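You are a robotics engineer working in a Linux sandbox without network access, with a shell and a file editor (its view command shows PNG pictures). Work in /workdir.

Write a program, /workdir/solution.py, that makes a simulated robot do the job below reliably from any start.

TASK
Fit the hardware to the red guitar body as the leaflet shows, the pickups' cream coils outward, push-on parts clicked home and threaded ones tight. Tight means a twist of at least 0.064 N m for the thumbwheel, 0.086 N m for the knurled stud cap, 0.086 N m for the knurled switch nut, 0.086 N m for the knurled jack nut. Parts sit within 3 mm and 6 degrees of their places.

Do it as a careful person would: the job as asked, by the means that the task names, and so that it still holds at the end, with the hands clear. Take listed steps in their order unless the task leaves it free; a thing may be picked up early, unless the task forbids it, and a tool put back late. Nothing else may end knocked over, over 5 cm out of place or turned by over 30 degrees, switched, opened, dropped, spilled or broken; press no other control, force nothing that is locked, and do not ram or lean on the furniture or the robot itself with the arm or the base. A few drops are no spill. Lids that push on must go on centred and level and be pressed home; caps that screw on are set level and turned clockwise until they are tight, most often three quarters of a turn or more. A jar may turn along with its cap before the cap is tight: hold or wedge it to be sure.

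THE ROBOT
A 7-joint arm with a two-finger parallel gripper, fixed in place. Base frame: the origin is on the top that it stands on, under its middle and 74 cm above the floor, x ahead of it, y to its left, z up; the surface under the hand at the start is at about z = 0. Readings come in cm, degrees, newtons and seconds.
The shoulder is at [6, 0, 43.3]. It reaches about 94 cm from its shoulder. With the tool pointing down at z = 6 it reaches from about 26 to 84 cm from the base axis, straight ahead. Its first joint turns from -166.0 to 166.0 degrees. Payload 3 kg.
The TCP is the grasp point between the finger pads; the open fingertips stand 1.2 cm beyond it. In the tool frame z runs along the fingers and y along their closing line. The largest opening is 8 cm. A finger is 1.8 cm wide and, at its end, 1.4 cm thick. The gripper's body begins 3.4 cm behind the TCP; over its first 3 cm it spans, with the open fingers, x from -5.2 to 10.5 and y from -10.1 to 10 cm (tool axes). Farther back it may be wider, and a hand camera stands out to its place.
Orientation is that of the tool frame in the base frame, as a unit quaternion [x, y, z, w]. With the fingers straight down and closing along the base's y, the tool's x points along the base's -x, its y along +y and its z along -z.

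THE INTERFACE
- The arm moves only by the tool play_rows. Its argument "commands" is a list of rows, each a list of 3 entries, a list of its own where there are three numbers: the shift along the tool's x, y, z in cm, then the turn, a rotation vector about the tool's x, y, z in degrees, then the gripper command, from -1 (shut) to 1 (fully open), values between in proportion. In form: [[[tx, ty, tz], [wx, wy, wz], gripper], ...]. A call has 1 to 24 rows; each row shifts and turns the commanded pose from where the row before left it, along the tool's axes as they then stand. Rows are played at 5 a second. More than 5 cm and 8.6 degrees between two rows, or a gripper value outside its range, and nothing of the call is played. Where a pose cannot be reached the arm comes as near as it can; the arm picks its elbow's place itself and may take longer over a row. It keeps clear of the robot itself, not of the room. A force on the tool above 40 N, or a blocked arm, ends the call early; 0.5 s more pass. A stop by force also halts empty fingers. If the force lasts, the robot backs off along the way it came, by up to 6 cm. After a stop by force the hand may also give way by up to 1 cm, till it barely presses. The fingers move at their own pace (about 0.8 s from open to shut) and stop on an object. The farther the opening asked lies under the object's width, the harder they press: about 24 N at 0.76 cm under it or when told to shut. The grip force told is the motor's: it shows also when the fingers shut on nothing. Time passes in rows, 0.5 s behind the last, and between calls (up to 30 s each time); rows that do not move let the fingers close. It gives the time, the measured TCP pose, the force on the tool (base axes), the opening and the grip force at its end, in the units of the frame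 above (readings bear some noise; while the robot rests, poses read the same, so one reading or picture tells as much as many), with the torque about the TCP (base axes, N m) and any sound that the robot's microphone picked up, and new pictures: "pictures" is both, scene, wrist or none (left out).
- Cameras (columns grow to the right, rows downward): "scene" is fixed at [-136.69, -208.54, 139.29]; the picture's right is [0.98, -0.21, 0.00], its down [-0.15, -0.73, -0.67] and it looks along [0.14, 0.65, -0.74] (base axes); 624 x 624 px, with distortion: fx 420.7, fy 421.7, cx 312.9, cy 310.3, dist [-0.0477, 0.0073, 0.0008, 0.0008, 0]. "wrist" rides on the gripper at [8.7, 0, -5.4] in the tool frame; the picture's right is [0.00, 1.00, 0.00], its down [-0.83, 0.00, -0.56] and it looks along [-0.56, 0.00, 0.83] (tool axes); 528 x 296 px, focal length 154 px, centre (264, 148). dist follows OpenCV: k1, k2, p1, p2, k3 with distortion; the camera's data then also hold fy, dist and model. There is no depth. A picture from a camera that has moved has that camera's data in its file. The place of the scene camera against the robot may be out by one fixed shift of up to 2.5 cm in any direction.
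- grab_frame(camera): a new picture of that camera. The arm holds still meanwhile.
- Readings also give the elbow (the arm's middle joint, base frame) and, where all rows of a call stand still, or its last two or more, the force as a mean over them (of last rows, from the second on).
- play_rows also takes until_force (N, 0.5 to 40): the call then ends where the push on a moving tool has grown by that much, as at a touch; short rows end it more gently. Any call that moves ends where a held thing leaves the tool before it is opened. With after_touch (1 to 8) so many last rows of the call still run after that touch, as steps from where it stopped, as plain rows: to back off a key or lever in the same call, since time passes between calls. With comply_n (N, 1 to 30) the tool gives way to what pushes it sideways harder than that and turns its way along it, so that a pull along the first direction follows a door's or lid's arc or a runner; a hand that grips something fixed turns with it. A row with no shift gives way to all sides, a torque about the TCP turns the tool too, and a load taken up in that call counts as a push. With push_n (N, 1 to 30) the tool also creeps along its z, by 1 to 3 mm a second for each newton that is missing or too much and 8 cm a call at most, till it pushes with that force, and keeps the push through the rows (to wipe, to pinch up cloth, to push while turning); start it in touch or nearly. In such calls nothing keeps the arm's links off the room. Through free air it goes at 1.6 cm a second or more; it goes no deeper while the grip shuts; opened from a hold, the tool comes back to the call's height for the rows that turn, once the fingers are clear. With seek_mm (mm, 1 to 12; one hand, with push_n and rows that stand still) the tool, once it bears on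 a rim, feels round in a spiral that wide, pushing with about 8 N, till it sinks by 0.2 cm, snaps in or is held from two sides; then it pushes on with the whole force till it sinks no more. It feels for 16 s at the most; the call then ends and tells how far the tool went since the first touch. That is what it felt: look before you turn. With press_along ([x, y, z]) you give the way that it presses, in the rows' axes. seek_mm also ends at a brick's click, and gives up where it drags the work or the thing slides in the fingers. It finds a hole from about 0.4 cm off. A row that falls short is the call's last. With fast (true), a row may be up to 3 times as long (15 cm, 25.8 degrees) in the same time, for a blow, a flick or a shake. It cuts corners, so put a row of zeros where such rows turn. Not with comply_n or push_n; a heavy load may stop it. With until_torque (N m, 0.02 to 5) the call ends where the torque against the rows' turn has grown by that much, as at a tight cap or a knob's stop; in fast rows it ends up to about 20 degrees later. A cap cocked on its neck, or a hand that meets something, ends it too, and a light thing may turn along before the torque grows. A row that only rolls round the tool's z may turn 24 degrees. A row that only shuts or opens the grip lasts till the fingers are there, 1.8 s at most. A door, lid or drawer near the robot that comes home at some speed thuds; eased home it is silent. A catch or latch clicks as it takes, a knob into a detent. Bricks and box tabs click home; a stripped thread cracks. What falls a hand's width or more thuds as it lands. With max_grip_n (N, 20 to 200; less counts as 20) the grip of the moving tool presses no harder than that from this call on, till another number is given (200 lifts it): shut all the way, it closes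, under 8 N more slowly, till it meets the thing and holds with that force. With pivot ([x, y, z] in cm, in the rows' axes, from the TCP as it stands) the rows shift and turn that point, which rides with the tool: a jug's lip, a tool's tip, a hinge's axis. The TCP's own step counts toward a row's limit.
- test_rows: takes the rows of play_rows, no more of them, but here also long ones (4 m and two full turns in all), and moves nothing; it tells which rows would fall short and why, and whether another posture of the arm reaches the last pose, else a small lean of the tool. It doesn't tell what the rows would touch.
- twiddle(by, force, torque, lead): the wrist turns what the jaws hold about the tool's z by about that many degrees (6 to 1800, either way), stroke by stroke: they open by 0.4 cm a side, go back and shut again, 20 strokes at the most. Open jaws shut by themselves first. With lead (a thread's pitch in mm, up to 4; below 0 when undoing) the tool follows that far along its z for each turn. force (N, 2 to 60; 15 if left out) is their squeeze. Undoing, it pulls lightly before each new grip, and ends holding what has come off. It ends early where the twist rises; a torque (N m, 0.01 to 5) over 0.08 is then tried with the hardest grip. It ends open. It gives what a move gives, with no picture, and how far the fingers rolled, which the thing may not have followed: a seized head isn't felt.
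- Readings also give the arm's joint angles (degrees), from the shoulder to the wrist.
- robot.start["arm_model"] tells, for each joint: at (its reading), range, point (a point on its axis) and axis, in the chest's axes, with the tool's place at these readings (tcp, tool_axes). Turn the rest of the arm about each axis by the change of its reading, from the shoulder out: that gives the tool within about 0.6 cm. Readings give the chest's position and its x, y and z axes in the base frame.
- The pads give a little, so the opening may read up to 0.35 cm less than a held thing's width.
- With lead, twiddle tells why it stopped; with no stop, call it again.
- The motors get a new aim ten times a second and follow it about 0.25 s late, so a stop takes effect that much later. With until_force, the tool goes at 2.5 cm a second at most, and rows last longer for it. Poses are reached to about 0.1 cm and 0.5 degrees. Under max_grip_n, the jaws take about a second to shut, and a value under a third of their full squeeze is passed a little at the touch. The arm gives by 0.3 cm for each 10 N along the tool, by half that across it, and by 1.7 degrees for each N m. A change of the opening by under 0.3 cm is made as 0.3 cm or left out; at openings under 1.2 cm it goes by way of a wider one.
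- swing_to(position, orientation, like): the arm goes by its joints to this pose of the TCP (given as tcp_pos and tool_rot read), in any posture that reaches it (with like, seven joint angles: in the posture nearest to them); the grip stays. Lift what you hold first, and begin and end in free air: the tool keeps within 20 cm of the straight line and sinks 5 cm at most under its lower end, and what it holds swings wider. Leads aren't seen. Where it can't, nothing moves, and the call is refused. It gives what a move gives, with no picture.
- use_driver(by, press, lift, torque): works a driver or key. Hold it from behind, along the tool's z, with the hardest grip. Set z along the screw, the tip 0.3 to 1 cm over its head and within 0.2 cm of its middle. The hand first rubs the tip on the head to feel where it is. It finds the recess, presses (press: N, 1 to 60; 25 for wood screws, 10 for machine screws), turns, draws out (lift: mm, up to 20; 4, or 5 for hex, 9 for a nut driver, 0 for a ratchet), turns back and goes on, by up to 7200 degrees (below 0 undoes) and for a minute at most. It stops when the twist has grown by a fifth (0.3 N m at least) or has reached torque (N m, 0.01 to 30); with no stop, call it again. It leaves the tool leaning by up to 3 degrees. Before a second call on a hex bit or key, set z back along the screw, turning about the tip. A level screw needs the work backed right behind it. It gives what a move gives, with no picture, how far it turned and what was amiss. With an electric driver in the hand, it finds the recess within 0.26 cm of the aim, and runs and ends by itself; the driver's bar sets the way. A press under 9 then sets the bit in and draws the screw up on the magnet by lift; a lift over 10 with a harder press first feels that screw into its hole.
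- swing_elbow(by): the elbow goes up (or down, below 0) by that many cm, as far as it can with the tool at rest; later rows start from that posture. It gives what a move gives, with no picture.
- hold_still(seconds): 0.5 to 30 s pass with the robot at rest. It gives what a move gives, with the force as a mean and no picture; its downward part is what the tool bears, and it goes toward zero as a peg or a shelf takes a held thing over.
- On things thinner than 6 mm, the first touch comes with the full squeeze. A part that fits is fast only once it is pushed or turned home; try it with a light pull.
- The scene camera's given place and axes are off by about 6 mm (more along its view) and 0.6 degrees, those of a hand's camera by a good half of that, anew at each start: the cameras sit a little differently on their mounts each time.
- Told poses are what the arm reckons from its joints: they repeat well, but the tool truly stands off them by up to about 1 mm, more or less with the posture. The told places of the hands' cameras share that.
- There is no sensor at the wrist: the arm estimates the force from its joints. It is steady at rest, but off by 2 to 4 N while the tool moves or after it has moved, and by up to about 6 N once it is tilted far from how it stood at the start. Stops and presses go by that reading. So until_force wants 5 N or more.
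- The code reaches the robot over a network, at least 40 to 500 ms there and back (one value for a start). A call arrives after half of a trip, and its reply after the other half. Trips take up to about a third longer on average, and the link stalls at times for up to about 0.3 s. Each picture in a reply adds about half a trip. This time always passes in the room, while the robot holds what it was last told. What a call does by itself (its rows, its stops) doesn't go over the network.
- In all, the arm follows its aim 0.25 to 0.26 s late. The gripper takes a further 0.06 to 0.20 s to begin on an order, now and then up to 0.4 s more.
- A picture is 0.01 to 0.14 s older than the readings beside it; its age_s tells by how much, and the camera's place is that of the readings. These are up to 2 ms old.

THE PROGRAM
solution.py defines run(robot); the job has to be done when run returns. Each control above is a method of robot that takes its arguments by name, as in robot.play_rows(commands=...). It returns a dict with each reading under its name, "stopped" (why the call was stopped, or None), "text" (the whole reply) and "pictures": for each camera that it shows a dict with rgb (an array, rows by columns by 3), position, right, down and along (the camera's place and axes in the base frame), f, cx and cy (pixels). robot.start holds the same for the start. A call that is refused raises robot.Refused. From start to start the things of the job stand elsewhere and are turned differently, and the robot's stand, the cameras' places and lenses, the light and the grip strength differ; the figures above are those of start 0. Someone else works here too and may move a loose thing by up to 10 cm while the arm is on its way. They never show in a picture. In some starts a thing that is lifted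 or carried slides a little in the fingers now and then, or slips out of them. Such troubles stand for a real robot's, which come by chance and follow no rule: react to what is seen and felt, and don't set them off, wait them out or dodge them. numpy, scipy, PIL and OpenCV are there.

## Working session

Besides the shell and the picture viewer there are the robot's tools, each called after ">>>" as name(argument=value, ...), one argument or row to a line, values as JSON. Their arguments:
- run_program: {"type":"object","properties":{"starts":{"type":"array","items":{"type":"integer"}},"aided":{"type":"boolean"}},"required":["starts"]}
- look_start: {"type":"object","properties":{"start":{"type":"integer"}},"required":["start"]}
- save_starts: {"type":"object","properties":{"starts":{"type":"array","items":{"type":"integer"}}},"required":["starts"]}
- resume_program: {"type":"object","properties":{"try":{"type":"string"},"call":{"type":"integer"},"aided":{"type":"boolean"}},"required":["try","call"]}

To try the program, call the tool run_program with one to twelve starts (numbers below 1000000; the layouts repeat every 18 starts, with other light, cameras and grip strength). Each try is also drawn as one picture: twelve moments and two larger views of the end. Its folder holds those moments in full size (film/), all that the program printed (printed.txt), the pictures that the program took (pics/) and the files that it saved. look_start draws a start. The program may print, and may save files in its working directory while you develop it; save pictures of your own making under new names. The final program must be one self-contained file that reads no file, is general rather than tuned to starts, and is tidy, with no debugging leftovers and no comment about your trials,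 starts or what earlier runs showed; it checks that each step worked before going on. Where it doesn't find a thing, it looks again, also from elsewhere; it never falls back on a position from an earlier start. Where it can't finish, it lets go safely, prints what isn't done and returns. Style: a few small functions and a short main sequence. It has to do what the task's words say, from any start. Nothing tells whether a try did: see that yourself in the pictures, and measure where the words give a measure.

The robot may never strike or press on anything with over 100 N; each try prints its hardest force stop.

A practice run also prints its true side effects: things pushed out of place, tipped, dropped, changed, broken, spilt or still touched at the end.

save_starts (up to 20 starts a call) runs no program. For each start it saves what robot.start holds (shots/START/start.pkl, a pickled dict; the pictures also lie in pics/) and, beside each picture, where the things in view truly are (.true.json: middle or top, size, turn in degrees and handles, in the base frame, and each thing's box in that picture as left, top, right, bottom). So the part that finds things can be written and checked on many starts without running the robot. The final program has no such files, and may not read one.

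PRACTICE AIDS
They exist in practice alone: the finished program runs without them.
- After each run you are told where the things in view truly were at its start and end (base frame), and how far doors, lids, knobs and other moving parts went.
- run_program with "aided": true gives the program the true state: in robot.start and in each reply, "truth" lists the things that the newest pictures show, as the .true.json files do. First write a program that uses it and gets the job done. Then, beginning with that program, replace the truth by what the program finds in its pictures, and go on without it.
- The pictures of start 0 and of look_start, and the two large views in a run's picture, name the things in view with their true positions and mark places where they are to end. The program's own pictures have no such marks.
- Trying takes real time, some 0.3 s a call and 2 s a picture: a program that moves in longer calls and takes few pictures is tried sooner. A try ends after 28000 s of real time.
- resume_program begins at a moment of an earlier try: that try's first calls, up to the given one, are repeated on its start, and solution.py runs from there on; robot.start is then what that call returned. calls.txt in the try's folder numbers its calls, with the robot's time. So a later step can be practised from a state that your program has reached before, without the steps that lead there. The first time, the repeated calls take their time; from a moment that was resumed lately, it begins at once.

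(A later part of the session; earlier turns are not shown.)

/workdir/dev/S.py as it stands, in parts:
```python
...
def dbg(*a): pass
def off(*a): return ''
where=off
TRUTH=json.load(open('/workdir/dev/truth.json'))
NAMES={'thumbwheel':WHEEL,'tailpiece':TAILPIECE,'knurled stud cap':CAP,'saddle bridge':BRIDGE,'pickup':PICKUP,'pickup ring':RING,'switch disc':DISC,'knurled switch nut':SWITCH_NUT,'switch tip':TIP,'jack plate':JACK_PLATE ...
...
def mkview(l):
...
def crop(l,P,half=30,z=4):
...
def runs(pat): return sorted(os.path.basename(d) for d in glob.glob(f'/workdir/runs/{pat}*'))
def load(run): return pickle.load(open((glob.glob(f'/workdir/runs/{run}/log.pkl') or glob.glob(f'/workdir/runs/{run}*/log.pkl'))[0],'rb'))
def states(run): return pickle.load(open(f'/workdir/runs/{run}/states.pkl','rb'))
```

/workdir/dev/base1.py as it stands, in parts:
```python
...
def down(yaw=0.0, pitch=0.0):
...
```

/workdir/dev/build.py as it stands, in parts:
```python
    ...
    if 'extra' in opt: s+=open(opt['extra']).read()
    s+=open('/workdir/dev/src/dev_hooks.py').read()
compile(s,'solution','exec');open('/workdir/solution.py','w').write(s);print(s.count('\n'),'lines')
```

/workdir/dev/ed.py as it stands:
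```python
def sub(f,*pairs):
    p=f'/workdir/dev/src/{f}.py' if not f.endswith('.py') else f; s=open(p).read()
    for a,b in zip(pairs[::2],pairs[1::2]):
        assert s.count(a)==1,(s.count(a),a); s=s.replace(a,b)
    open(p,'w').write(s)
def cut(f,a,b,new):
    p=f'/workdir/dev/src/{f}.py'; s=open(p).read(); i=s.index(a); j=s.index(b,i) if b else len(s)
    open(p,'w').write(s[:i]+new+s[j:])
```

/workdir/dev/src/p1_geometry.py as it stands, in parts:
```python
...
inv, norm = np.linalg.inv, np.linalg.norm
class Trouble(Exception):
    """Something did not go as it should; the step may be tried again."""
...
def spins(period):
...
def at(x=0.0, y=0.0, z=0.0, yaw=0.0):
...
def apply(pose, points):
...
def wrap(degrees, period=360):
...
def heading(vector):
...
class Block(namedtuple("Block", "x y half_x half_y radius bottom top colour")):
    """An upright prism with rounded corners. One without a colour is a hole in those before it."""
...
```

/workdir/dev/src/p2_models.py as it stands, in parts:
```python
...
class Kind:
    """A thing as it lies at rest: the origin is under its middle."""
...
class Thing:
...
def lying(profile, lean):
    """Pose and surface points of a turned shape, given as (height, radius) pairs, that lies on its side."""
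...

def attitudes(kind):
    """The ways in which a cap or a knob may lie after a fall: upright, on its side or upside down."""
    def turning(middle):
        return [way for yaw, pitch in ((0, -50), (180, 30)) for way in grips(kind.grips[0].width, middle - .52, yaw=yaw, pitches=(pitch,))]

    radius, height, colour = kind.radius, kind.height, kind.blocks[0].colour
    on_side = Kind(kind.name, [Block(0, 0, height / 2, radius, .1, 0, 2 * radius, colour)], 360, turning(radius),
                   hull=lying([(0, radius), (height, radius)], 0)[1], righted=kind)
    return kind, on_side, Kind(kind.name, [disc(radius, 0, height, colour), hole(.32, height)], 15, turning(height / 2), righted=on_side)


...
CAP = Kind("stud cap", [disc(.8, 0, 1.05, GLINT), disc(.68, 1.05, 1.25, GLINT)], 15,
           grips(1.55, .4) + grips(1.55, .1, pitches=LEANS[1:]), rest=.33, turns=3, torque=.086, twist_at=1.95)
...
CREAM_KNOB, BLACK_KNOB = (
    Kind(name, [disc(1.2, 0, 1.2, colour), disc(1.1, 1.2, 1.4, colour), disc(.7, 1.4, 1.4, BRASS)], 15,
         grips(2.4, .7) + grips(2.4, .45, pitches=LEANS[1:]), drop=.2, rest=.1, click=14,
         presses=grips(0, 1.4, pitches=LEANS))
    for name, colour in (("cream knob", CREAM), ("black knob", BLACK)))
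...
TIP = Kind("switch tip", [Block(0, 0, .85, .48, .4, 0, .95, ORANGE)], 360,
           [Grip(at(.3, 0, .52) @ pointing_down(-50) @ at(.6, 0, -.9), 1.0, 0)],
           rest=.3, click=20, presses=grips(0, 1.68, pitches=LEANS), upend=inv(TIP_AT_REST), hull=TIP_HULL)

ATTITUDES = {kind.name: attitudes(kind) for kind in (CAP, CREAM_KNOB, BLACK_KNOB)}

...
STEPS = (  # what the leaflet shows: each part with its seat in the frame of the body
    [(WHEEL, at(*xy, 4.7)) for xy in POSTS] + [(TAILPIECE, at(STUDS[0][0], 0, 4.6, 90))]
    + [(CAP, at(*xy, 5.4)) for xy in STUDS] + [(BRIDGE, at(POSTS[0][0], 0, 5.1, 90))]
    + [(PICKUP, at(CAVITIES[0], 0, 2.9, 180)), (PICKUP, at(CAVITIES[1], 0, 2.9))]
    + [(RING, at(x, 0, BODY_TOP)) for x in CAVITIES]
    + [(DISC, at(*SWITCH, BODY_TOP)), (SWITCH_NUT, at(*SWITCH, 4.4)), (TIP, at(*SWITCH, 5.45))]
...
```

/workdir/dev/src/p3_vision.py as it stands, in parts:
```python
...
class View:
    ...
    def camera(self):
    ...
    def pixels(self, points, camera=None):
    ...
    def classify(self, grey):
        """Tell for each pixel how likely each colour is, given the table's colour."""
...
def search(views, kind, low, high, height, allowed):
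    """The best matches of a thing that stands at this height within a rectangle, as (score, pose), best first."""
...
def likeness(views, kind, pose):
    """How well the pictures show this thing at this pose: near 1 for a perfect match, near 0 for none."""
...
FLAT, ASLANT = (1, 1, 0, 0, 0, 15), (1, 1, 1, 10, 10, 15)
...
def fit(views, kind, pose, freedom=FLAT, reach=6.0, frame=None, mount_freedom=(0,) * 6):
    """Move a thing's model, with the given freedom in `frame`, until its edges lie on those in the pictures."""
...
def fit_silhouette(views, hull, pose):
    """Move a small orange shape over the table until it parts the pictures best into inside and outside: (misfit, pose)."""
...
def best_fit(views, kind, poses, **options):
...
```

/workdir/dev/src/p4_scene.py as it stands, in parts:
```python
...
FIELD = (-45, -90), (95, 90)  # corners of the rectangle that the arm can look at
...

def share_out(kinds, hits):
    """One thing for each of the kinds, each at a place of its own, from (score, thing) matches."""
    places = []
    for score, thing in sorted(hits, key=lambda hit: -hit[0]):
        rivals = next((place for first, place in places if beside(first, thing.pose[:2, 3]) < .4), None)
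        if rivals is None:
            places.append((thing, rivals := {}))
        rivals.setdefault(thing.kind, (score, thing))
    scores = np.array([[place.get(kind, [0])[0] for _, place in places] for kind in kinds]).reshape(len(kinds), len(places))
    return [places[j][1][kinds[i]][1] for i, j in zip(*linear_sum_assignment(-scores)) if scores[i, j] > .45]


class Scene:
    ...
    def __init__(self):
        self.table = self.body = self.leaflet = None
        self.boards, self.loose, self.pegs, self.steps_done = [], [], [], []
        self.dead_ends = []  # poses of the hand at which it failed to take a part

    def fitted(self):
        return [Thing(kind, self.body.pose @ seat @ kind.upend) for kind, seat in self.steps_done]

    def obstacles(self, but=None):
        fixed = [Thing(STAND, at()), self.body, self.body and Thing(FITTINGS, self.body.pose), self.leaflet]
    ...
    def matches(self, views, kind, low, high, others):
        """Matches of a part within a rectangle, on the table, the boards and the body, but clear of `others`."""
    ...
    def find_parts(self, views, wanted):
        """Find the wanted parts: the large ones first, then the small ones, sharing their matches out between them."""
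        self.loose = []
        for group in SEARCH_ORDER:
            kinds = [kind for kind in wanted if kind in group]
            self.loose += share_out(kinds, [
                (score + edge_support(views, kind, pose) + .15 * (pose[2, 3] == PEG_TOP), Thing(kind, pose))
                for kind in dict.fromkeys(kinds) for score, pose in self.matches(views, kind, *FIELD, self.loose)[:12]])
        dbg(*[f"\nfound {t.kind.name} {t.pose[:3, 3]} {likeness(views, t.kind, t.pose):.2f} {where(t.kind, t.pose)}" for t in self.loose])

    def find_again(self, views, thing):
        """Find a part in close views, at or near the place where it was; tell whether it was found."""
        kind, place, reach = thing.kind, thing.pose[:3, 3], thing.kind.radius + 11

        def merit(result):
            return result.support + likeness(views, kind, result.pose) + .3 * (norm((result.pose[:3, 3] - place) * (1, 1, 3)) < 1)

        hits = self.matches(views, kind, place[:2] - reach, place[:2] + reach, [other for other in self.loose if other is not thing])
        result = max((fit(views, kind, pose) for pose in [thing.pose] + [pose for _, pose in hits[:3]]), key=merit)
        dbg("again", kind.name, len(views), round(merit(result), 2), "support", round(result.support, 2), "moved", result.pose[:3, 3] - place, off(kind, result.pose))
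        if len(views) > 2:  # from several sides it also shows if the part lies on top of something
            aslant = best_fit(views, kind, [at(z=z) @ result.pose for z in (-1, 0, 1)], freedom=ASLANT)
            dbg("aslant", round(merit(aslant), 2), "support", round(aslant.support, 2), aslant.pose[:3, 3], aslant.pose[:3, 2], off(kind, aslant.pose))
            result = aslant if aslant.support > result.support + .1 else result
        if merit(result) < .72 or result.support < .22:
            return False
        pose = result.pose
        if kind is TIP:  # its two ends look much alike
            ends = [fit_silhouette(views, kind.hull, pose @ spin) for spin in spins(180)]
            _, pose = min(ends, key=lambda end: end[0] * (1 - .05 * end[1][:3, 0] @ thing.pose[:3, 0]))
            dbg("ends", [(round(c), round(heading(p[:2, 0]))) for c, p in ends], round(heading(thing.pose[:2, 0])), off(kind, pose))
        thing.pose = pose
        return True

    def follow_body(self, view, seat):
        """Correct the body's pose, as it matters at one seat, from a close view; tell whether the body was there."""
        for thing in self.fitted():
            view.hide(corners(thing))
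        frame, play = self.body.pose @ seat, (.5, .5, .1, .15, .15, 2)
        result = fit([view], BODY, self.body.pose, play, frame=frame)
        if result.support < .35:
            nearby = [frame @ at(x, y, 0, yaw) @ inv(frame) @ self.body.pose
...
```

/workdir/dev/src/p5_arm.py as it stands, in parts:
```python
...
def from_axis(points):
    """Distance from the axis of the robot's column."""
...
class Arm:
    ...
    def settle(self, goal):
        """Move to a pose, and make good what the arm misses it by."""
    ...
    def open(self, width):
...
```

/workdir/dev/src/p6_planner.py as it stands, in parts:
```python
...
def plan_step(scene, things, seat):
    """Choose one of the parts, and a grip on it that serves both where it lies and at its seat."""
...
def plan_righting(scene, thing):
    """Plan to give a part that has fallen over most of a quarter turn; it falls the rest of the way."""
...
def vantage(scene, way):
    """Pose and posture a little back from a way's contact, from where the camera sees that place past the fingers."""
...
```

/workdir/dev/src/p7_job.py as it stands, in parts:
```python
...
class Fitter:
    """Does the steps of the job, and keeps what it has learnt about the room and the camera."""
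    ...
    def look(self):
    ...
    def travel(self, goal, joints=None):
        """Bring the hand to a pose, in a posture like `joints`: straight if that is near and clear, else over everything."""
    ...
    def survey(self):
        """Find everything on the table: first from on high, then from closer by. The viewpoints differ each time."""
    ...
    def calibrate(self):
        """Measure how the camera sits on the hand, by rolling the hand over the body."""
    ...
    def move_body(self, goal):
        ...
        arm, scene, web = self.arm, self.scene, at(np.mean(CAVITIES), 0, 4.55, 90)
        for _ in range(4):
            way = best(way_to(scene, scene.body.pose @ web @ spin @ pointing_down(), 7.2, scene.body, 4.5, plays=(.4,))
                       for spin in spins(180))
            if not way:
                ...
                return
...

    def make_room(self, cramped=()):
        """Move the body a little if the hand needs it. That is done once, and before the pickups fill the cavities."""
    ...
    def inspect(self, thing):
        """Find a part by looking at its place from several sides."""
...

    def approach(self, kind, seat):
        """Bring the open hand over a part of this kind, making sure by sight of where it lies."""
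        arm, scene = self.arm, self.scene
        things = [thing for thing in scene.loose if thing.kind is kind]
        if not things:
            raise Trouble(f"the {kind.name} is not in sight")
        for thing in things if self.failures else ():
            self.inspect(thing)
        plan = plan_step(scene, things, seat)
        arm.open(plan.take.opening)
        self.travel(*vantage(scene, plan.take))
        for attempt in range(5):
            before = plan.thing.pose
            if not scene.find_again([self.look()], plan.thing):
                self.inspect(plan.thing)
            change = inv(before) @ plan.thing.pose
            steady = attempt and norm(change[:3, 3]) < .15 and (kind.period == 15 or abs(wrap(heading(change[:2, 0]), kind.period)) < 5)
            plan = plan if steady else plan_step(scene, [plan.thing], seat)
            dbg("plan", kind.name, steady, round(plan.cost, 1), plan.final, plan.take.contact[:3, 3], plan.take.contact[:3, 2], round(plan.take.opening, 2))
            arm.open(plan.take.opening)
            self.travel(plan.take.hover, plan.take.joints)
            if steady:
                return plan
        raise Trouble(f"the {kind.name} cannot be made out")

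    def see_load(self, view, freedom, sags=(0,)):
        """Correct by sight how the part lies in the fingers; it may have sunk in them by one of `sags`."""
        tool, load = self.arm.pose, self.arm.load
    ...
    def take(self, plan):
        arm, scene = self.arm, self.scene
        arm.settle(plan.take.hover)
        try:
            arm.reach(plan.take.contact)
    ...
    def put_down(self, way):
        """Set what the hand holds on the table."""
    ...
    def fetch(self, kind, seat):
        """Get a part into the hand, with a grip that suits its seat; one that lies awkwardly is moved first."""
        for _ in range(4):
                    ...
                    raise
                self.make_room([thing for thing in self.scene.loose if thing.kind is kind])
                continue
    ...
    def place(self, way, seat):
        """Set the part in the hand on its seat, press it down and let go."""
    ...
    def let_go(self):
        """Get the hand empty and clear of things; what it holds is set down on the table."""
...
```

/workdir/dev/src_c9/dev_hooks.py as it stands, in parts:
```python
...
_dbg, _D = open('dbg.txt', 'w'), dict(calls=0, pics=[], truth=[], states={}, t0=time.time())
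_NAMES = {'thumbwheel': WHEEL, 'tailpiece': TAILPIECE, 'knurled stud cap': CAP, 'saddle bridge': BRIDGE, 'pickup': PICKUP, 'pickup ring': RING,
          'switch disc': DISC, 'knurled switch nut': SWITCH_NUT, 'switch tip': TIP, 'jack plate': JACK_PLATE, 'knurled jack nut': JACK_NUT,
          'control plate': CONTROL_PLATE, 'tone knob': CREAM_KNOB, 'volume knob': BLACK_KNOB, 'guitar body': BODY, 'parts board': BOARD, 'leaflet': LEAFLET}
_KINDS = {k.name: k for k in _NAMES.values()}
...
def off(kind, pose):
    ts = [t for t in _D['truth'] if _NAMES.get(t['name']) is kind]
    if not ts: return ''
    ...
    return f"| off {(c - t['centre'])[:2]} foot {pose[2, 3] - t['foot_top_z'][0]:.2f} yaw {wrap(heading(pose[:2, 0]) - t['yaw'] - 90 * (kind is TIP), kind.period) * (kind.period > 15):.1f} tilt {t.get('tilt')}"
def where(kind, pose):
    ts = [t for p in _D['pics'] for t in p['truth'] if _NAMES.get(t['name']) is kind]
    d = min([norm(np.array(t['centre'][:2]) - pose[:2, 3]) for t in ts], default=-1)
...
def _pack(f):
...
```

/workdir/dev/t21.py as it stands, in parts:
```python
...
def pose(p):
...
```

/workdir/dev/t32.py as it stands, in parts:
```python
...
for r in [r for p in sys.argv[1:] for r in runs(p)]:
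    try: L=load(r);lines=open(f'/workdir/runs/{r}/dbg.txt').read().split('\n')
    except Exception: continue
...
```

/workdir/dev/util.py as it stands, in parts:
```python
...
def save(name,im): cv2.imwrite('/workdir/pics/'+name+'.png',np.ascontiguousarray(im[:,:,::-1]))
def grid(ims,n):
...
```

>>> run_program(
  starts=[43,46,52],
  aided=true,
)

```text
start 43: the program ran to its end; ended at 609 s after 383 calls; force stops 0; side effects: none; picture: runs/041_start43/film.png
truly, at the start (base frame, cm): guitar body middle [37.7, -7.5, 3.2], turned -135.0 degrees; pickup middle [7.2, -46.9, 1.2], turned -155.0 degrees; pickup middle [-1.0, -24.0, 1.2], turned -127.0 degrees; tailpiece middle [49.9, 26.0, 0.7], turned 128.0 degrees; saddle bridge middle [63.5, 27.3, 0.7], turned -22.0 degrees; control plate middle [76.1, 1.4, 1.8], turned -157.0 degrees; switch disc middle [77.0, 8.3, 1.8], turned -157.0 degrees; jack plate middle [69.7, 5.2, 1.8], turned -157.0 degrees; pickup ring middle [24.5, -45.2, 2.1], turned -40.0 degrees; pickup ring middle [29.0, -49.0, 2.1], turned -40.0 degrees; knurled stud cap middle [66.0, 19.7, 0.6], turned 123.0 degrees; knurled stud cap middle [40.3, 28.2, 0.6], turned 109.0 degrees; knurled jack nut middle [67.0, 10.0, 2.0], turned -157.0 degrees; parts board middle [74.0, 6.5, 1.1], turned -157.0 degrees
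truly, at the end (base frame, cm): guitar body middle [37.7, -7.5, 3.2], turned -135.0 degrees; pickup middle [7.2, -46.9, 1.2], turned -155.0 degrees; pickup middle [-1.0, -24.0, 1.2], turned -127.0 degrees; pickup ring middle [24.5, -45.2, 2.1], turned -40.0 degrees; pickup ring middle [29.0, -49.0, 2.1], turned -40.0 degrees; parts board middle [24.8, -45.5, 1.1], turned -130.0 degrees

start 46: the program ran to its end; ended at 526 s after 374 calls; force stops 0; side effects: none; picture: runs/041_start46/film.png
truly, at the start (base frame, cm): guitar body middle [31.0, 11.0, 3.2], turned -90.0 degrees; pickup middle [30.7, -17.6, 1.2], turned -171.0 degrees; pickup middle [16.3, -40.8, 1.2], turned 38.0 degrees; tailpiece middle [19.9, 40.9, 0.7], turned 124.0 degrees; saddle bridge middle [13.4, 53.3, 0.7], turned 61.0 degrees; control plate middle [41.2, 42.9, 1.8], turned -89.0 degrees; switch disc middle [35.1, 46.2, 1.8], turned -89.0 degrees; jack plate middle [35.3, 38.2, 1.8], turned -89.0 degrees; pickup ring middle [43.0, -26.7, 2.1], turned 1.0 degrees; pickup ring middle [48.9, -26.6, 2.1], turned 1.0 degrees; thumbwheel middle [29.6, 47.6, 1.9], turned -89.0 degrees; thumbwheel middle [29.7, 42.6, 1.9], turned -89.0 degrees; volume knob middle [20.5, -14.6, 0.7], turned -23.0 degrees; tone knob middle [14.2, -18.9, 0.7], turned -139.0 degrees; volume knob middle [0.8, -20.5, 0.7], turned -13.0 degrees; tone knob middle [28.0, -30.5, 0.7], turned 55.0 degrees
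truly, at the end (base frame, cm): guitar body middle [31.0, 11.0, 3.2], turned -90.0 degrees; pickup middle [30.7, -17.6, 1.2], turned -171.0 degrees; pickup middle [16.3, -40.8, 1.2], turned 38.0 degrees; control plate middle [41.2, 42.9, 1.8], turned -89.0 degrees; switch disc middle [35.1, 46.2, 1.8], turned -89.0 degrees; pickup ring middle [43.0, -26.7, 2.1], turned 1.0 degrees; pickup ring middle [48.9, -26.6, 2.1], turned 1.0 degrees; volume knob middle [20.5, -14.6, 0.7], turned -23.0 degrees; tone knob middle [14.2, -18.9, 0.7], turned -139.0 degrees; volume knob middle [1.0, -31.7, 1.2], turned -89.0 degrees; tone knob middle [25.0, -34.6, 1.2], turned 91.0 degrees; knurled switch nut middle [37.1, -22.8, 2.0], turned -89.0 degrees; switch tip middle [9.8, -35.4, 0.5], turned -115.0 degrees; parts board middle [43.4, -26.7, 1.1], turned -89.0 degrees

start 52: the program ran to its end; ended at 602 s after 373 calls; force stops 0; side effects: none; picture: runs/041_start52/film.png
truly, at the start (base frame, cm): guitar body middle [31.0, -9.0, 3.2], turned -90.0 degrees; pickup middle [15.7, -37.4, 1.2], turned -97.0 degrees; pickup middle [24.7, -61.8, 1.2], turned -9.0 degrees; tailpiece middle [24.7, 41.1, 0.7], turned -118.0 degrees; control plate middle [44.5, 24.2, 1.8], turned -94.0 degrees; switch disc middle [38.7, 28.1, 1.8], turned -94.0 degrees; jack plate middle [38.2, 20.2, 1.8], turned -94.0 degrees; pickup ring middle [41.9, -42.5, 2.1], turned 13.0 degrees; pickup ring middle [47.6, -41.2, 2.1], turned 13.0 degrees; thumbwheel middle [33.4, 30.0, 1.9], turned -94.0 degrees; thumbwheel middle [33.0, 25.0, 1.9], turned -94.0 degrees; knurled jack nut middle [32.6, 20.1, 2.0], turned -94.0 degrees; parts board middle [39.0, 24.6, 1.1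], turned -94.0 degrees; leaflet middle [60.3, -1.5, 13.3], turned -88.0 degrees
truly, at the end (base frame, cm): guitar body middle [31.0, -9.0, 3.2], turned -90.0 degrees; pickup middle [15.7, -37.4, 1.2], turned -97.0 degrees; pickup middle [24.7, -61.8, 1.2], turned -9.0 degrees; control plate middle [44.5, 24.2, 1.8], turned -94.0 degrees; pickup ring middle [41.9, -42.5, 2.1], turned 13.0 degrees; pickup ring middle [47.6, -41.2, 2.1], turned 13.0 degrees; volume knob middle [25.0, -46.3, 1.2], turned 120.0 degrees; tone knob middle [4.0, -43.7, 1.2], turned 89.0 degrees; knurled switch nut middle [35.3, -39.9, 2.0], turned -77.0 degrees; switch tip middle [14.3, -47.3, 0.5], turned -45.0 degrees; parts board middle [42.3, -42.4, 1.1], turned -77.0 degrees
```

```bash
cd /workdir/dev; grep -h '^now\|^tumble\|TROUBLE\|Error' ../runs/041*/dbg.txt | cut -c1-200; cat > t33.py <<'EOF'
from S import *
ims=[]
for r in runs('041'):
    L=load(r);txt=open(f'/workdir/runs/{r}/dbg.txt').read().split('\n')
    for name in ('knurled stud cap',):
        P=[t['centre'] for l in L for t in l['truth'] if t['name']==name and 70<t['tilt']<110 and t['centre'][2]<1.3]
        if not P: print(r,'none');continue
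        P=np.array(P[-1]);c=[]
        first=min(i for i,l in enumerate(L) if l['by'][-1]=='take')
        for i,l in enumerate(L):
            v=mkview(l);u=v.pixels(P)
            if i>first and 10<u[0]<518 and 10<u[1]<260: c.append((norm(v.camera[:3,3]-P),i))
        c.sort()
        for d,i in c[:10]+[x for x in c if x[0]>22][:4]:
            im=crop(L[i],P,21,4).copy();cv2.putText(im,f"{r[-2:]} {i} {d:.0f}",(2,12),0,.42,(0,255,0));ims.append(im)
save('a',grid(ims,7))
EOF
python t33.py
```

```text
tumble [-0.54 -0.54 -0.64] [-0.   -0.5  -0.87] [40.   26.89  1.54]
now [40.04 25.88  0.  ] -89.60563276092086 [([39.9, 25.9, 0.8], 87, -1.0)]
tumble [ 0.67  0.38 -0.64] [ 0.5   0.   -0.87] [ -2.89 -40.     1.79]
now [ -2.08 -40.03   0.  ] 0.5537259213113205 [([-2.1, -40.7, 1.2], 90, -93.0)]
tumble [ 0.    0.77 -0.64] [-0.5   0.   -0.87] [  7.89 -34.     1.79]
now [  7.02 -34.     0.  ] -179.7183056982204 [([7.0, -34.6, 1.2], 90, -90.0)]
tumble [ 0.2  -0.74 -0.64] [-0.43  0.25 -0.87] [55.77 46.56  1.54]
now [55.03 47.07  0.  ] 149.43033658607925 [([55.0, 47.1, 0.8], 87, 56.0)]
tumble [-0.21  0.73 -0.65] [ 0.5   0.   -0.87] [ 24.11 -34.     1.79]
now [ 25.03 -34.01   0.  ] 1.4507292316141414 [([25.0, -34.6, 1.2], 90, 91.0)]
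tumble [ 0.2   0.74 -0.64] [-0.5   0.   -0.87] [  1.89 -31.     1.79]
now [  0.89 -30.99   0.  ] 179.72313362192895 [([1.0, -31.7, 1.2], 90, -89.0)]
tumble [-0.54 -0.54 -0.64] [-0.25  0.43 -0.87] [13.44 40.23  1.54]
now [13.04 40.96  0.  ] 119.89006404887357 [([12.7, 40.6, 0.8], 87, 33.0)]
tumble [-0.    0.76 -0.65] [ 0.5   0.   -0.87] [  3.11 -43.     1.79]
now [  4.1 -43.    0. ] -0.6396565688789972 [([4.0, -43.7, 1.2], 90, 89.0)]
tumble [ 0.38  0.66 -0.64] [ 0.43  0.25 -0.87] [ 24.23 -46.44   1.79]
now [ 25.12 -46.01   0.  ] 31.519951870703135 [([25.0, -46.3, 1.2], 90, 120.0)]
```

View /workdir/pics/a.png

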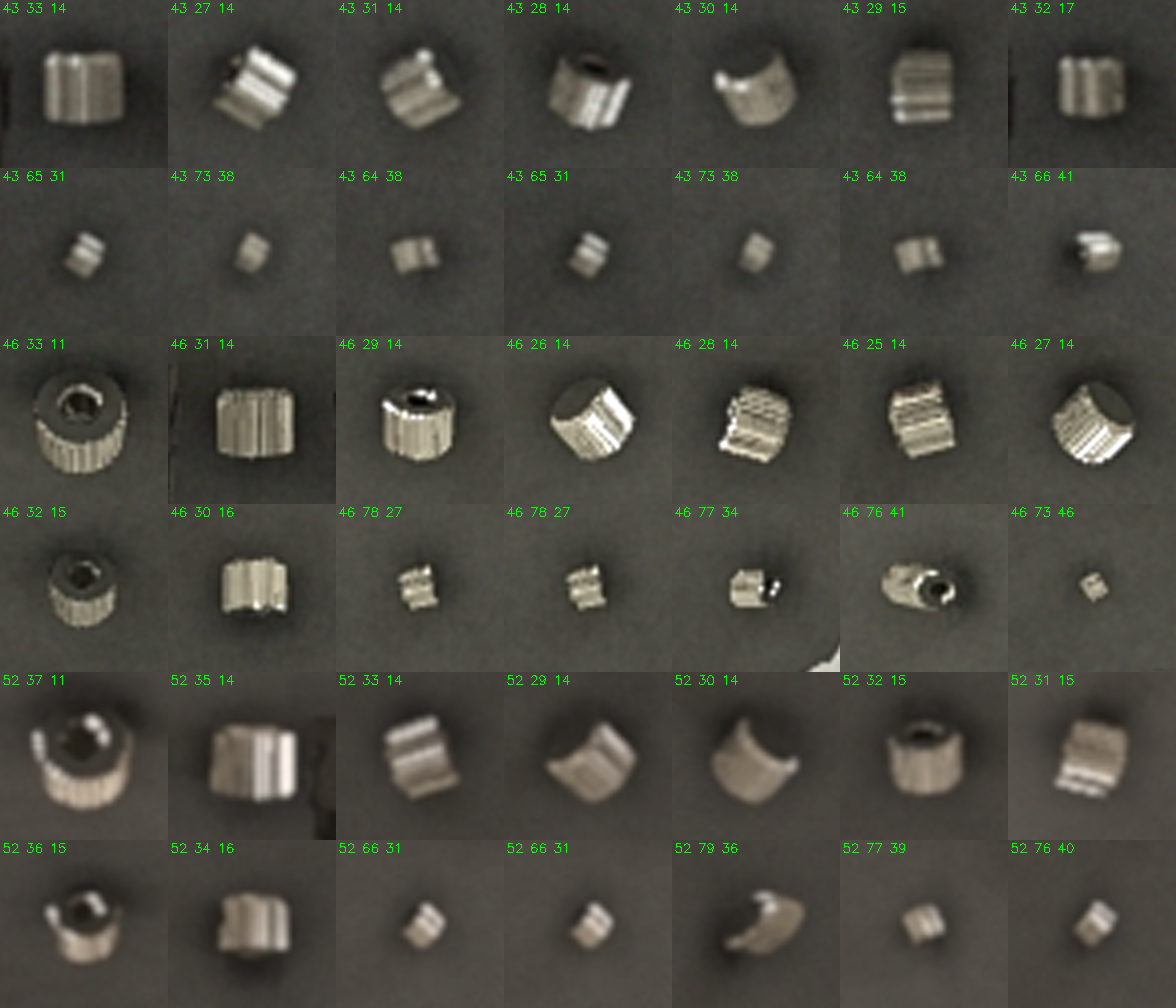

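```bash
cd /workdir/dev; cat > t34.py <<'EOF'
# attitude of caps and knobs in the views of an inspection
from S import *
import sys
np.set_printoptions(precision=2,suppress=True,linewidth=200)
def variants(kind):
    up,side,inv_=ATTITUDES[kind.name];r,h,c=kind.radius,kind.height,kind.blocks[0].colour
    half=Kind(kind.name,side.blocks,360,hull=side.hull[side.hull[:,2]>r*.95])
    block=Kind(kind.name,[Block(0,0,h/2,r*.95,.1,r*1.45,r*1.45,c)],180)
    return dict(up=up,inv=inv_,side=side,half=half,block=block)
for r in [r for p in sys.argv[1:] for r in runs(p)]:
    L=load(r);grey=np.array(list(states(r).values())[0]['grey'],'f4');i=0
    while i<len(L):
        if L[i]['by'][-1]=='look_round' and 'survey' not in L[i]['by']:
            j=i
            while j<len(L) and L[j]['by']==L[i]['by'] and j<i+5: j+=1
            V=[mkview(l) for l in L[i:j]];mid=np.mean([apply(v.tool,(0,0,7)) for v in V],0)
            for v,l in zip(V,L[i:j]): v.mount=l['mount'];v.classify(grey)
            ts=[t for l in L[max(0,i-3):j+3] for t in l['truth'] if NAMES.get(t['name']) in(CAP,CREAM_KNOB,BLACK_KNOB) and norm(mid[:2]-t['centre'][:2])<4 and t['centre'][2]<1.5]
            ts=[t for l in L[i:j] for t in l['truth'] if t in ts] or ts
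            i=j
            if not ts or len(V)<3: continue
            t=ts[-1];kind=NAMES[t['name']];c=np.array(t['centre']);out=[]
            for n,k in variants(kind).items():
                hits=search(V,k,c[:2]-4,c[:2]+4,0,lambda xy:np.ones(len(xy),bool))[:3]
                if not hits: out.append(f'{n} -');continue
                f=best_fit(V,k,[p for _,p in hits]);e=f.pose[:2,3]-c[:2]
                out.append(f"{n} {f.support:.2f}+{likeness(V,k,f.pose):.2f}"+(f" e{norm(e):.2f} y{wrap(heading(f.pose[:2,0])-t['yaw']-90,180):.0f}" if 70<t['tilt']<110 and k.period>15 else ''))
            print(r[9:],kind.name[:5],len(V),'tilt',t['tilt'],' | '.join(out))
        else: i+=1
EOF
python t34.py 041 040_start42 040_start34 040_start33
```

```text
43 stud  5 tilt 0 up 0.47+0.73 | inv 0.20+0.60 | side 0.20+0.31 | half 0.19+0.47 | block 0.22+0.68
43 stud  5 tilt 87 up 0.22+0.55 | inv 0.25+0.46 | side 0.31+0.47 e0.06 y8 | half 0.36+0.54 e0.06 y9 | block 0.30+0.59 e0.09 y3
43 cream 5 tilt 0 up 0.34+0.66 | inv 0.30+0.42 | side 0.21+0.05 | half 0.13+0.06 | block 0.15+0.28
43 cream 5 tilt 90 up 0.20+0.16 | inv 0.17+0.37 | side 0.43+0.48 e0.02 y-1 | half 0.35+0.46 e0.01 y-3 | block 0.27+0.51 e0.08 y3
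43 black 5 tilt 0 up 0.38+0.50 | inv 0.15+0.19 | side 0.13+0.08 | half 0.13+0.06 | block 0.15+0.23
43 black 5 tilt 90 up 0.14+0.14 | inv 0.21+0.33 | side 0.24+0.38 e0.06 y86 | half 0.21+0.31 e0.09 y89 | block 0.25+0.39 e0.05 y-1
46 stud  5 tilt 87 up 0.24+0.58 | inv 0.31+0.48 | side 0.38+0.52 e0.08 y6 | half 0.35+0.55 e0.06 y7 | block 0.41+0.61 e0.07 y6
46 cream 5 tilt 0 up 0.50+0.70 | inv 0.26+0.37 | side 0.16+0.04 | half 0.17+0.06 | block 0.19+0.21
46 cream 5 tilt 90 up 0.25+0.15 | inv 0.29+0.37 | side 0.53+0.45 e0.05 y-0 | half 0.41+0.44 e0.06 y-1 | block 0.35+0.52 e0.17 y-0
46 black 5 tilt 0 up 0.53+0.58 | inv 0.13+0.20 | side 0.20+0.08 | half 0.12+0.07 | block 0.16+0.33
46 black 5 tilt 90 up 0.20+0.15 | inv 0.23+0.37 | side 0.51+0.58 e0.05 y-1 | half 0.46+0.51 e0.05 y-1 | block 0.32+0.41 e0.11 y-5
52 stud  5 tilt 0 up 0.43+0.61 | inv 0.28+0.48 | side 0.18+0.31 | half 0.19+0.41 | block 0.29+0.59
52 stud  5 tilt 87 up 0.19+0.55 | inv 0.30+0.46 | side 0.31+0.49 e0.03 y-1 | half 0.37+0.55 e0.02 y-2 | block 0.35+0.60 e0.03 y-5
52 cream 5 tilt 0 up 0.39+0.62 | inv 0.28+0.37 | side 0.10+0.05 | half 0.10+0.07 | block 0.15+0.24
52 cream 5 tilt 90 up 0.16+0.14 | inv 0.17+0.37 | side 0.48+0.42 e0.07 y3 | half 0.35+0.41 e0.08 y3 | block 0.27+0.47 e0.05 y-1
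52 black 5 tilt 0 up 0.47+0.51 | inv 0.11+0.20 | side 0.10+0.03 | half 0.09+0.07 | block 0.14+0.23
52 black 5 tilt 90 up 0.15+0.16 | inv 0.16+0.36 | side 0.23+0.37 e0.21 y-87 | half 0.21+0.27 e0.19 y-88 | block 0.26+0.43 e0.16 y-7
42 stud  4 tilt 0 up 0.35+0.27 | inv 0.34+0.24 | side 0.24+0.23 | half 0.23+0.26 | block 0.32+0.25
42 stud  5 tilt 180 up 0.28+0.64 | inv 0.58+0.73 | side 0.24+0.44 | half 0.22+0.55 | block 0.30+0.64
42 stud  5 tilt 179 up 0.19+0.65 | inv 0.68+0.73 | side 0.20+0.40 | half 0.25+0.54 | block 0.31+0.62
42 stud  5 tilt 180 up 0.19+0.65 | inv 0.61+0.73 | side 0.18+0.39 | half 0.21+0.53 | block 0.25+0.64
34 black 5 tilt 90 up 0.24+0.17 | inv 0.23+0.44 | side 0.47+0.41 e0.09 y1 | half 0.43+0.40 e0.10 y1 | block 0.31+0.44 e0.06 y-0
33 black 5 tilt 0 up 0.52+0.54 | inv 0.15+0.20 | side 0.13+0.04 | half 0.12+0.06 | block 0.17+0.21
33 black 5 tilt 0 up 0.52+0.54 | inv 0.11+0.22 | side 0.12+0.07 | half 0.11+0.09 | block 0.15+0.21
33 black 5 tilt 0 up 0.52+0.53 | inv 0.12+0.20 | side 0.12+0.04 | half 0.13+0.08 | block 0.15+0.21
33 black 5 tilt 0 up 0.50+0.54 | inv 0.13+0.23 | side 0.12+0.07 | half 0.12+0.10 | block 0.15+0.22
```

```bash
cd /workdir/dev; python - <<'EOF'
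from ed import *
sub('/workdir/dev/t34.py','''    half=Kind(kind.name,side.blocks,360,hull=side.hull[side.hull[:,2]>r*.95])
    block=Kind(kind.name,[Block(0,0,h/2,r*.95,.1,r*1.45,r*1.45,c)],180)
    return dict(up=up,inv=inv_,side=side,half=half,block=block)''','''    bl=[Block(0,0,h/2,r,.1,0,1.4*r,c),Block(0,0,h/2,.3*r,.1,1.4*r,2*r,c)]
    return dict(up=up,inv=inv_,**{f'h{q}':Kind(kind.name,bl,360,hull=side.hull[side.hull[:,2]>r*q]) for q in (.4,.7,.95)})''',
'{f.support:.2f}+{likeness(V,k,f.pose):.2f}"','{f.support:.2f}={f.support+likeness(V,k,f.pose):.2f}"')
EOF
python t34.py 041 040_start42 040_start34
```

```text
43 stud  5 tilt 0 up 0.47=1.20 | inv 0.20=0.80 | h0.4 0.18=0.53 | h0.7 0.17=0.56 | h0.95 0.19=0.66
43 stud  5 tilt 87 up 0.22=0.77 | inv 0.25=0.71 | h0.4 0.34=0.83 e0.06 y4 | h0.7 0.32=0.84 e0.05 y4 | h0.95 0.38=0.93 e0.06 y4
43 cream 5 tilt 0 up 0.34=1.00 | inv 0.30=0.71 | h0.4 0.17=0.27 | h0.7 0.17=0.28 | h0.95 0.17=0.28
43 cream 5 tilt 90 up 0.20=0.37 | inv 0.17=0.53 | h0.4 0.38=0.83 e0.02 y-1 | h0.7 0.37=0.81 e0.01 y-1 | h0.95 0.34=0.80 e0.01 y-3
43 black 5 tilt 0 up 0.38=0.87 | inv 0.15=0.34 | h0.4 0.13=0.20 | h0.7 0.15=0.22 | h0.95 0.16=0.27
43 black 5 tilt 90 up 0.14=0.29 | inv 0.21=0.54 | h0.4 0.40=0.84 e0.07 y-1 | h0.7 0.39=0.82 e0.07 y-1 | h0.95 0.35=0.77 e0.06 y-0
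46 stud  5 tilt 87 up 0.24=0.81 | inv 0.31=0.79 | h0.4 0.37=0.92 e0.08 y3 | h0.7 0.38=0.94 e0.08 y7 | h0.95 0.35=0.90 e0.06 y7
46 cream 5 tilt 0 up 0.50=1.20 | inv 0.26=0.63 | h0.4 0.28=0.39 | h0.7 0.27=0.37 | h0.95 0.26=0.36
46 cream 5 tilt 90 up 0.25=0.40 | inv 0.29=0.66 | h0.4 0.45=0.88 e0.05 y-3 | h0.7 0.42=0.86 e0.07 y-2 | h0.95 0.43=0.87 e0.07 y-3
46 black 5 tilt 0 up 0.53=1.11 | inv 0.13=0.34 | h0.4 0.17=0.27 | h0.7 0.13=0.26 | h0.95 0.17=0.29
46 black 5 tilt 90 up 0.20=0.35 | inv 0.23=0.59 | h0.4 0.48=1.02 e0.05 y-1 | h0.7 0.49=1.02 e0.05 y-1 | h0.95 0.46=0.96 e0.05 y-1
52 stud  5 tilt 0 up 0.43=1.04 | inv 0.28=0.76 | h0.4 0.18=0.52 | h0.7 0.17=0.55 | h0.95 0.19=0.59
52 stud  5 tilt 87 up 0.19=0.73 | inv 0.30=0.76 | h0.4 0.34=0.87 e0.03 y-2 | h0.7 0.38=0.92 e0.02 y-1 | h0.95 0.37=0.91 e0.02 y-3
52 cream 5 tilt 0 up 0.39=1.02 | inv 0.28=0.66 | h0.4 0.20=0.29 | h0.7 0.16=0.26 | h0.95 0.16=0.26
52 cream 5 tilt 90 up 0.16=0.30 | inv 0.17=0.54 | h0.4 0.42=0.83 e0.08 y0 | h0.7 0.40=0.80 e0.09 y1 | h0.95 0.35=0.77 e0.09 y-0
52 black 5 tilt 0 up 0.47=0.98 | inv 0.11=0.31 | h0.4 0.09=0.17 | h0.7 0.10=0.18 | h0.95 0.12=0.22
52 black 5 tilt 90 up 0.15=0.31 | inv 0.16=0.52 | h0.4 0.43=0.85 e0.12 y-3 | h0.7 0.41=0.82 e0.14 y-4 | h0.95 0.36=0.77 e0.14 y-4
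42 stud  4 tilt 0 up 0.35=0.62 | inv 0.34=0.57 | h0.4 0.24=0.48 | h0.7 0.23=0.47 | h0.95 0.24=0.51
42 stud  5 tilt 180 up 0.28=0.92 | inv 0.58=1.31 | h0.4 0.21=0.71 | h0.7 0.22=0.74 | h0.95 0.18=0.75
42 stud  5 tilt 179 up 0.19=0.84 | inv 0.68=1.40 | h0.4 0.21=0.65 | h0.7 0.19=0.68 | h0.95 0.20=0.74
42 stud  5 tilt 180 up 0.19=0.84 | inv 0.61=1.34 | h0.4 0.18=0.64 | h0.7 0.18=0.67 | h0.95 0.21=0.77
34 black 5 tilt 90 up 0.24=0.41 | inv 0.23=0.66 | h0.4 0.43=0.83 e0.09 y1 | h0.7 0.42=0.83 e0.10 y1 | h0.95 0.43=0.83 e0.10 y1
```

```bash
cd /workdir/dev; cat > e.py <<'EOF'
from ed import *
cut('p2_models','''    radius, height, colour = kind.radius''','''    return kind, on_side''','''    radius, height, colour = kind.radius, kind.height, kind.blocks[0].colour
    _, hull = lying([(0, radius), (height, radius)], 0)
    blocks = [Block(0, 0, height / 2, half * radius, .1, 0, top * radius, colour) for half, top in ((1, 1.4), (.3, 2))]
    on_side = Kind(kind.name, blocks, 360, turning(radius), hull=hull[hull[:, 2] > .7 * radius], righted=kind)
''')
sub('p2_models','''def attitudes(kind):
    """The ways in which a cap or a knob may lie after a fall: upright, on its side or upside down."""''',
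'''def tumbles(kind):
    """The ways in which a cap or a knob may lie after a fall: upright, on its side or upside down."""''',
'''ATTITUDES = {kind.name: attitudes(kind) for kind in (CAP, CREAM_KNOB, BLACK_KNOB)}''','''TUMBLES = {kind.name: tumbles(kind) for kind in (CAP, CREAM_KNOB, BLACK_KNOB)}''')
sub('p4_scene','''        rivals.setdefault(thing.kind, (score, thing))
    scores = np.array([[place.get(kind, [0])[0] for _, place in places] for kind in kinds]).reshape(len(kinds), len(places))
    return [places[j][1][kinds[i]][1] for''','''        rivals.setdefault(thing.kind.name, (score, thing))
    scores = np.array([[place.get(kind.name, [0])[0] for _, place in places] for kind in kinds]).reshape(len(kinds), len(places))
    return [places[j][1][kinds[i].name][1] for''',
'''        self.dead_ends = []  # poses of the hand at which it failed to take a part
''','''        self.dead_ends = []  # poses of the hand at which it failed to take a part
        self.handled = set()  # names of the parts that the hand has been at, and that may thus have fallen over

    def attitudes(self, kind):
        return TUMBLES.get(kind.name, [kind]) if kind.name in self.handled else [kind]
''','''                for kind in dict.fromkeys(kinds) for score, pose in self.matches(views, kind, *FIELD, self.loose)[:12]])''',
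'''                for upright in dict.fromkeys(kinds) for kind in self.attitudes(upright)
                for score, pose in self.matches(views, kind, *FIELD, self.loose)[:12]])''')
cut('p4_scene','''        kind, place, reach = thing.kind, thing.pose[:3, 3], thing.kind.radius + 11''','''    def follow_body''','''        place, reach, all_round = thing.pose[:3, 3], thing.kind.radius + 11, len(views) > 2
        bounds, others = (place[:2] - reach, place[:2] + reach), [other for other in self.loose if other is not thing]

        def merit(kind, result):
            return result.support + likeness(views, kind, result.pose) + .3 * (norm((result.pose[:3, 3] - place) * (1, 1, 3)) < 1)

        fits = [(kind, fit(views, kind, pose)) for kind in (self.attitudes(thing.kind) if all_round else [thing.kind])
                for _, pose in [(0, thing.pose)] + self.matches(views, kind, *bounds, others)[:3]]
        kind, result = max(fits, key=lambda entry: merit(*entry) + entry[1].support)
        dbg("again", kind.name, len(views), round(merit(kind, result), 2), "support", round(result.support, 2), "moved", result.pose[:3, 3] - place, attitude(kind), off(kind, result.pose))
        if all_round:  # from several sides it also shows if the part lies on top of something
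            aslant = best_fit(views, kind, [at(z=z) @ result.pose for z in (-1, 0, 1)], freedom=ASLANT)
            dbg("aslant", round(merit(kind, aslant), 2), "support", round(aslant.support, 2), aslant.pose[:3, 3], aslant.pose[:3, 2], off(kind, aslant.pose))
            result = aslant if aslant.support > result.support + .1 else result
        if merit(kind, result) < .72 or result.support < .22:
            return False
        pose = result.pose
        if kind.hull is not None:  # its two ends look much alike
            ends = [fit_silhouette(views, kind.hull, end) if kind is TIP else (1, end) for end in pose @ spins(180)]
            _, pose = min(ends, key=lambda end: end[0] * (1 - .05 * end[1][:3, 0] @ thing.pose[:3, 0]))
            dbg("ends", [(round(c), round(heading(p[:2, 0]))) for c, p in ends], round(heading(thing.pose[:2, 0])), off(kind, pose))
        thing.kind, thing.pose = kind, pose
        return True

''')
sub('p4_scene','''{t.kind.name} {t.pose[:3, 3]} {likeness''','''{t.kind.name} {attitude(t.kind)} {t.pose[:3, 3]} {likeness''')
sub('dev_hooks','def where(kind',"def attitude(kind): return '' if not kind.righted else 'SIDE' if kind.hull is not None else 'INVERTED'\ndef where(kind",
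"ts = [t for t in _D['truth'] if _NAMES.get(t['name']) is kind]","ts = [t for t in _D['truth'] if _NAMES.get(t['name']) is _KINDS[kind.name]]",
"for t in p['truth'] if _NAMES.get(t['name']) is kind]","for t in p['truth'] if _NAMES.get(t['name']) is _KINDS[kind.name]]")
sub('/workdir/dev/S.py','where=off','where=attitude=off')
cut('p7_job','''    def approach(self''','''    def see_load''','''    def approach(self, kind, seat):
        """Bring the open hand over a part of this kind, making sure by sight of where it lies."""
        arm, scene = self.arm, self.scene
        things = scene.named(kind)
        if not things:
            raise Trouble(f"the {kind.name} is not in sight")
        for thing in things if self.failures else ():
            self.inspect(thing)
        plan = plan_step(scene, things, seat)
        for attempt in range(5):
            arm.open(plan.take.opening)
            if plan.thing.kind.righted:  # only the views from all round show how it lies
                break
            self.travel(*(plan.take.hover, plan.take.joints) if attempt else vantage(scene, plan.take))
            before = copy(plan.thing)
            if not scene.find_again([self.look()], plan.thing):
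                self.inspect(plan.thing)
            if attempt and alike(before, plan.thing):
                break
            plan = plan_step(scene, [plan.thing], seat)
            dbg("plan", kind.name, round(plan.cost, 1), plan.final, plan.take.contact[:3, 3], plan.take.contact[:3, 2], round(plan.take.opening, 2))
        else:
            raise Trouble(f"the {kind.name} cannot be made out")
        self.travel(plan.take.hover, plan.take.joints)
        return plan

''')
sub('p4_scene','''def share_out(''','''def alike(first, second):
    """Whether two sightings of a part agree."""
    change, period = inv(first.pose) @ second.pose, first.kind.period
    return first.kind is second.kind and norm(change[:3, 3]) < .15 and (period == 15 or abs(wrap(heading(change[:2, 0]), period)) < 5)


def share_out(''','''    def attitudes(''','''    def named(self, kind):
        return [thing for thing in self.loose if thing.kind.name == kind.name]

    def attitudes(''')
sub('p7_job','''        for _ in range(4):
            try:
                plan = self.approach''','''        for _ in range(7):
            try:
                plan = self.approach''','self.make_room([thing for thing in self.scene.loose if thing.kind is kind])','self.make_room(self.scene.named(kind))',
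'''        arm.settle(plan.take.hover)
''','''        scene.handled.add(plan.thing.kind.name)
        arm.settle(plan.take.hover)
''','one that lies awkwardly is moved first','one that lies awkwardly is moved or righted first')
EOF
python e.py; cat > x_tumble.py <<'EOF'
def tumble(f, thing, as_kind):
    arm, scene = f.arm, f.scene
    scene.handled.clear(); f.inspect(thing) if not thing.kind.righted else None
    thing.kind = as_kind
    plan = plan_righting(scene, thing)
    arm.open(plan.take.opening); f.travel(plan.take.hover, plan.take.joints)
    f.take(plan); f.put_down(plan.place)
    return scene.loose[-1]
def run(robot):
    f = Fitter(robot); _D['fitter'] = f
    f.survey(); f.calibrate(); _D['states'][0] = _pack(f)
    for kind, seat in (STEPS[3], STEPS[16], STEPS[17]):
        try:
            thing = max((t for t in f.scene.loose if t.kind is kind), key=lambda t: -abs(from_axis(t.pose[:3, 3]) - 48))
            tumble(f, thing, TUMBLES[kind.name][2])
        except Trouble as t: dbg('TROUBLE', t); f.let_go()
    f.scene.handled = set(TUMBLES); f.failures = 1
    f.survey()
    for kind, seat in (STEPS[3], STEPS[16], STEPS[17]):
        dbg('==== righting', kind.name)
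        for attempt in range(3):
            try:
                for _ in range(6):
                    plan = f.approach(kind, seat)
                    if not plan.thing.kind.righted: break
                    f.take(plan); f.put_down(plan.place)
                break
            except Trouble as t: dbg('TROUBLE', t); f.let_go(); f.survey()
EOF
python build.py extra=x_tumble.py
```

```text
1727 lines
```

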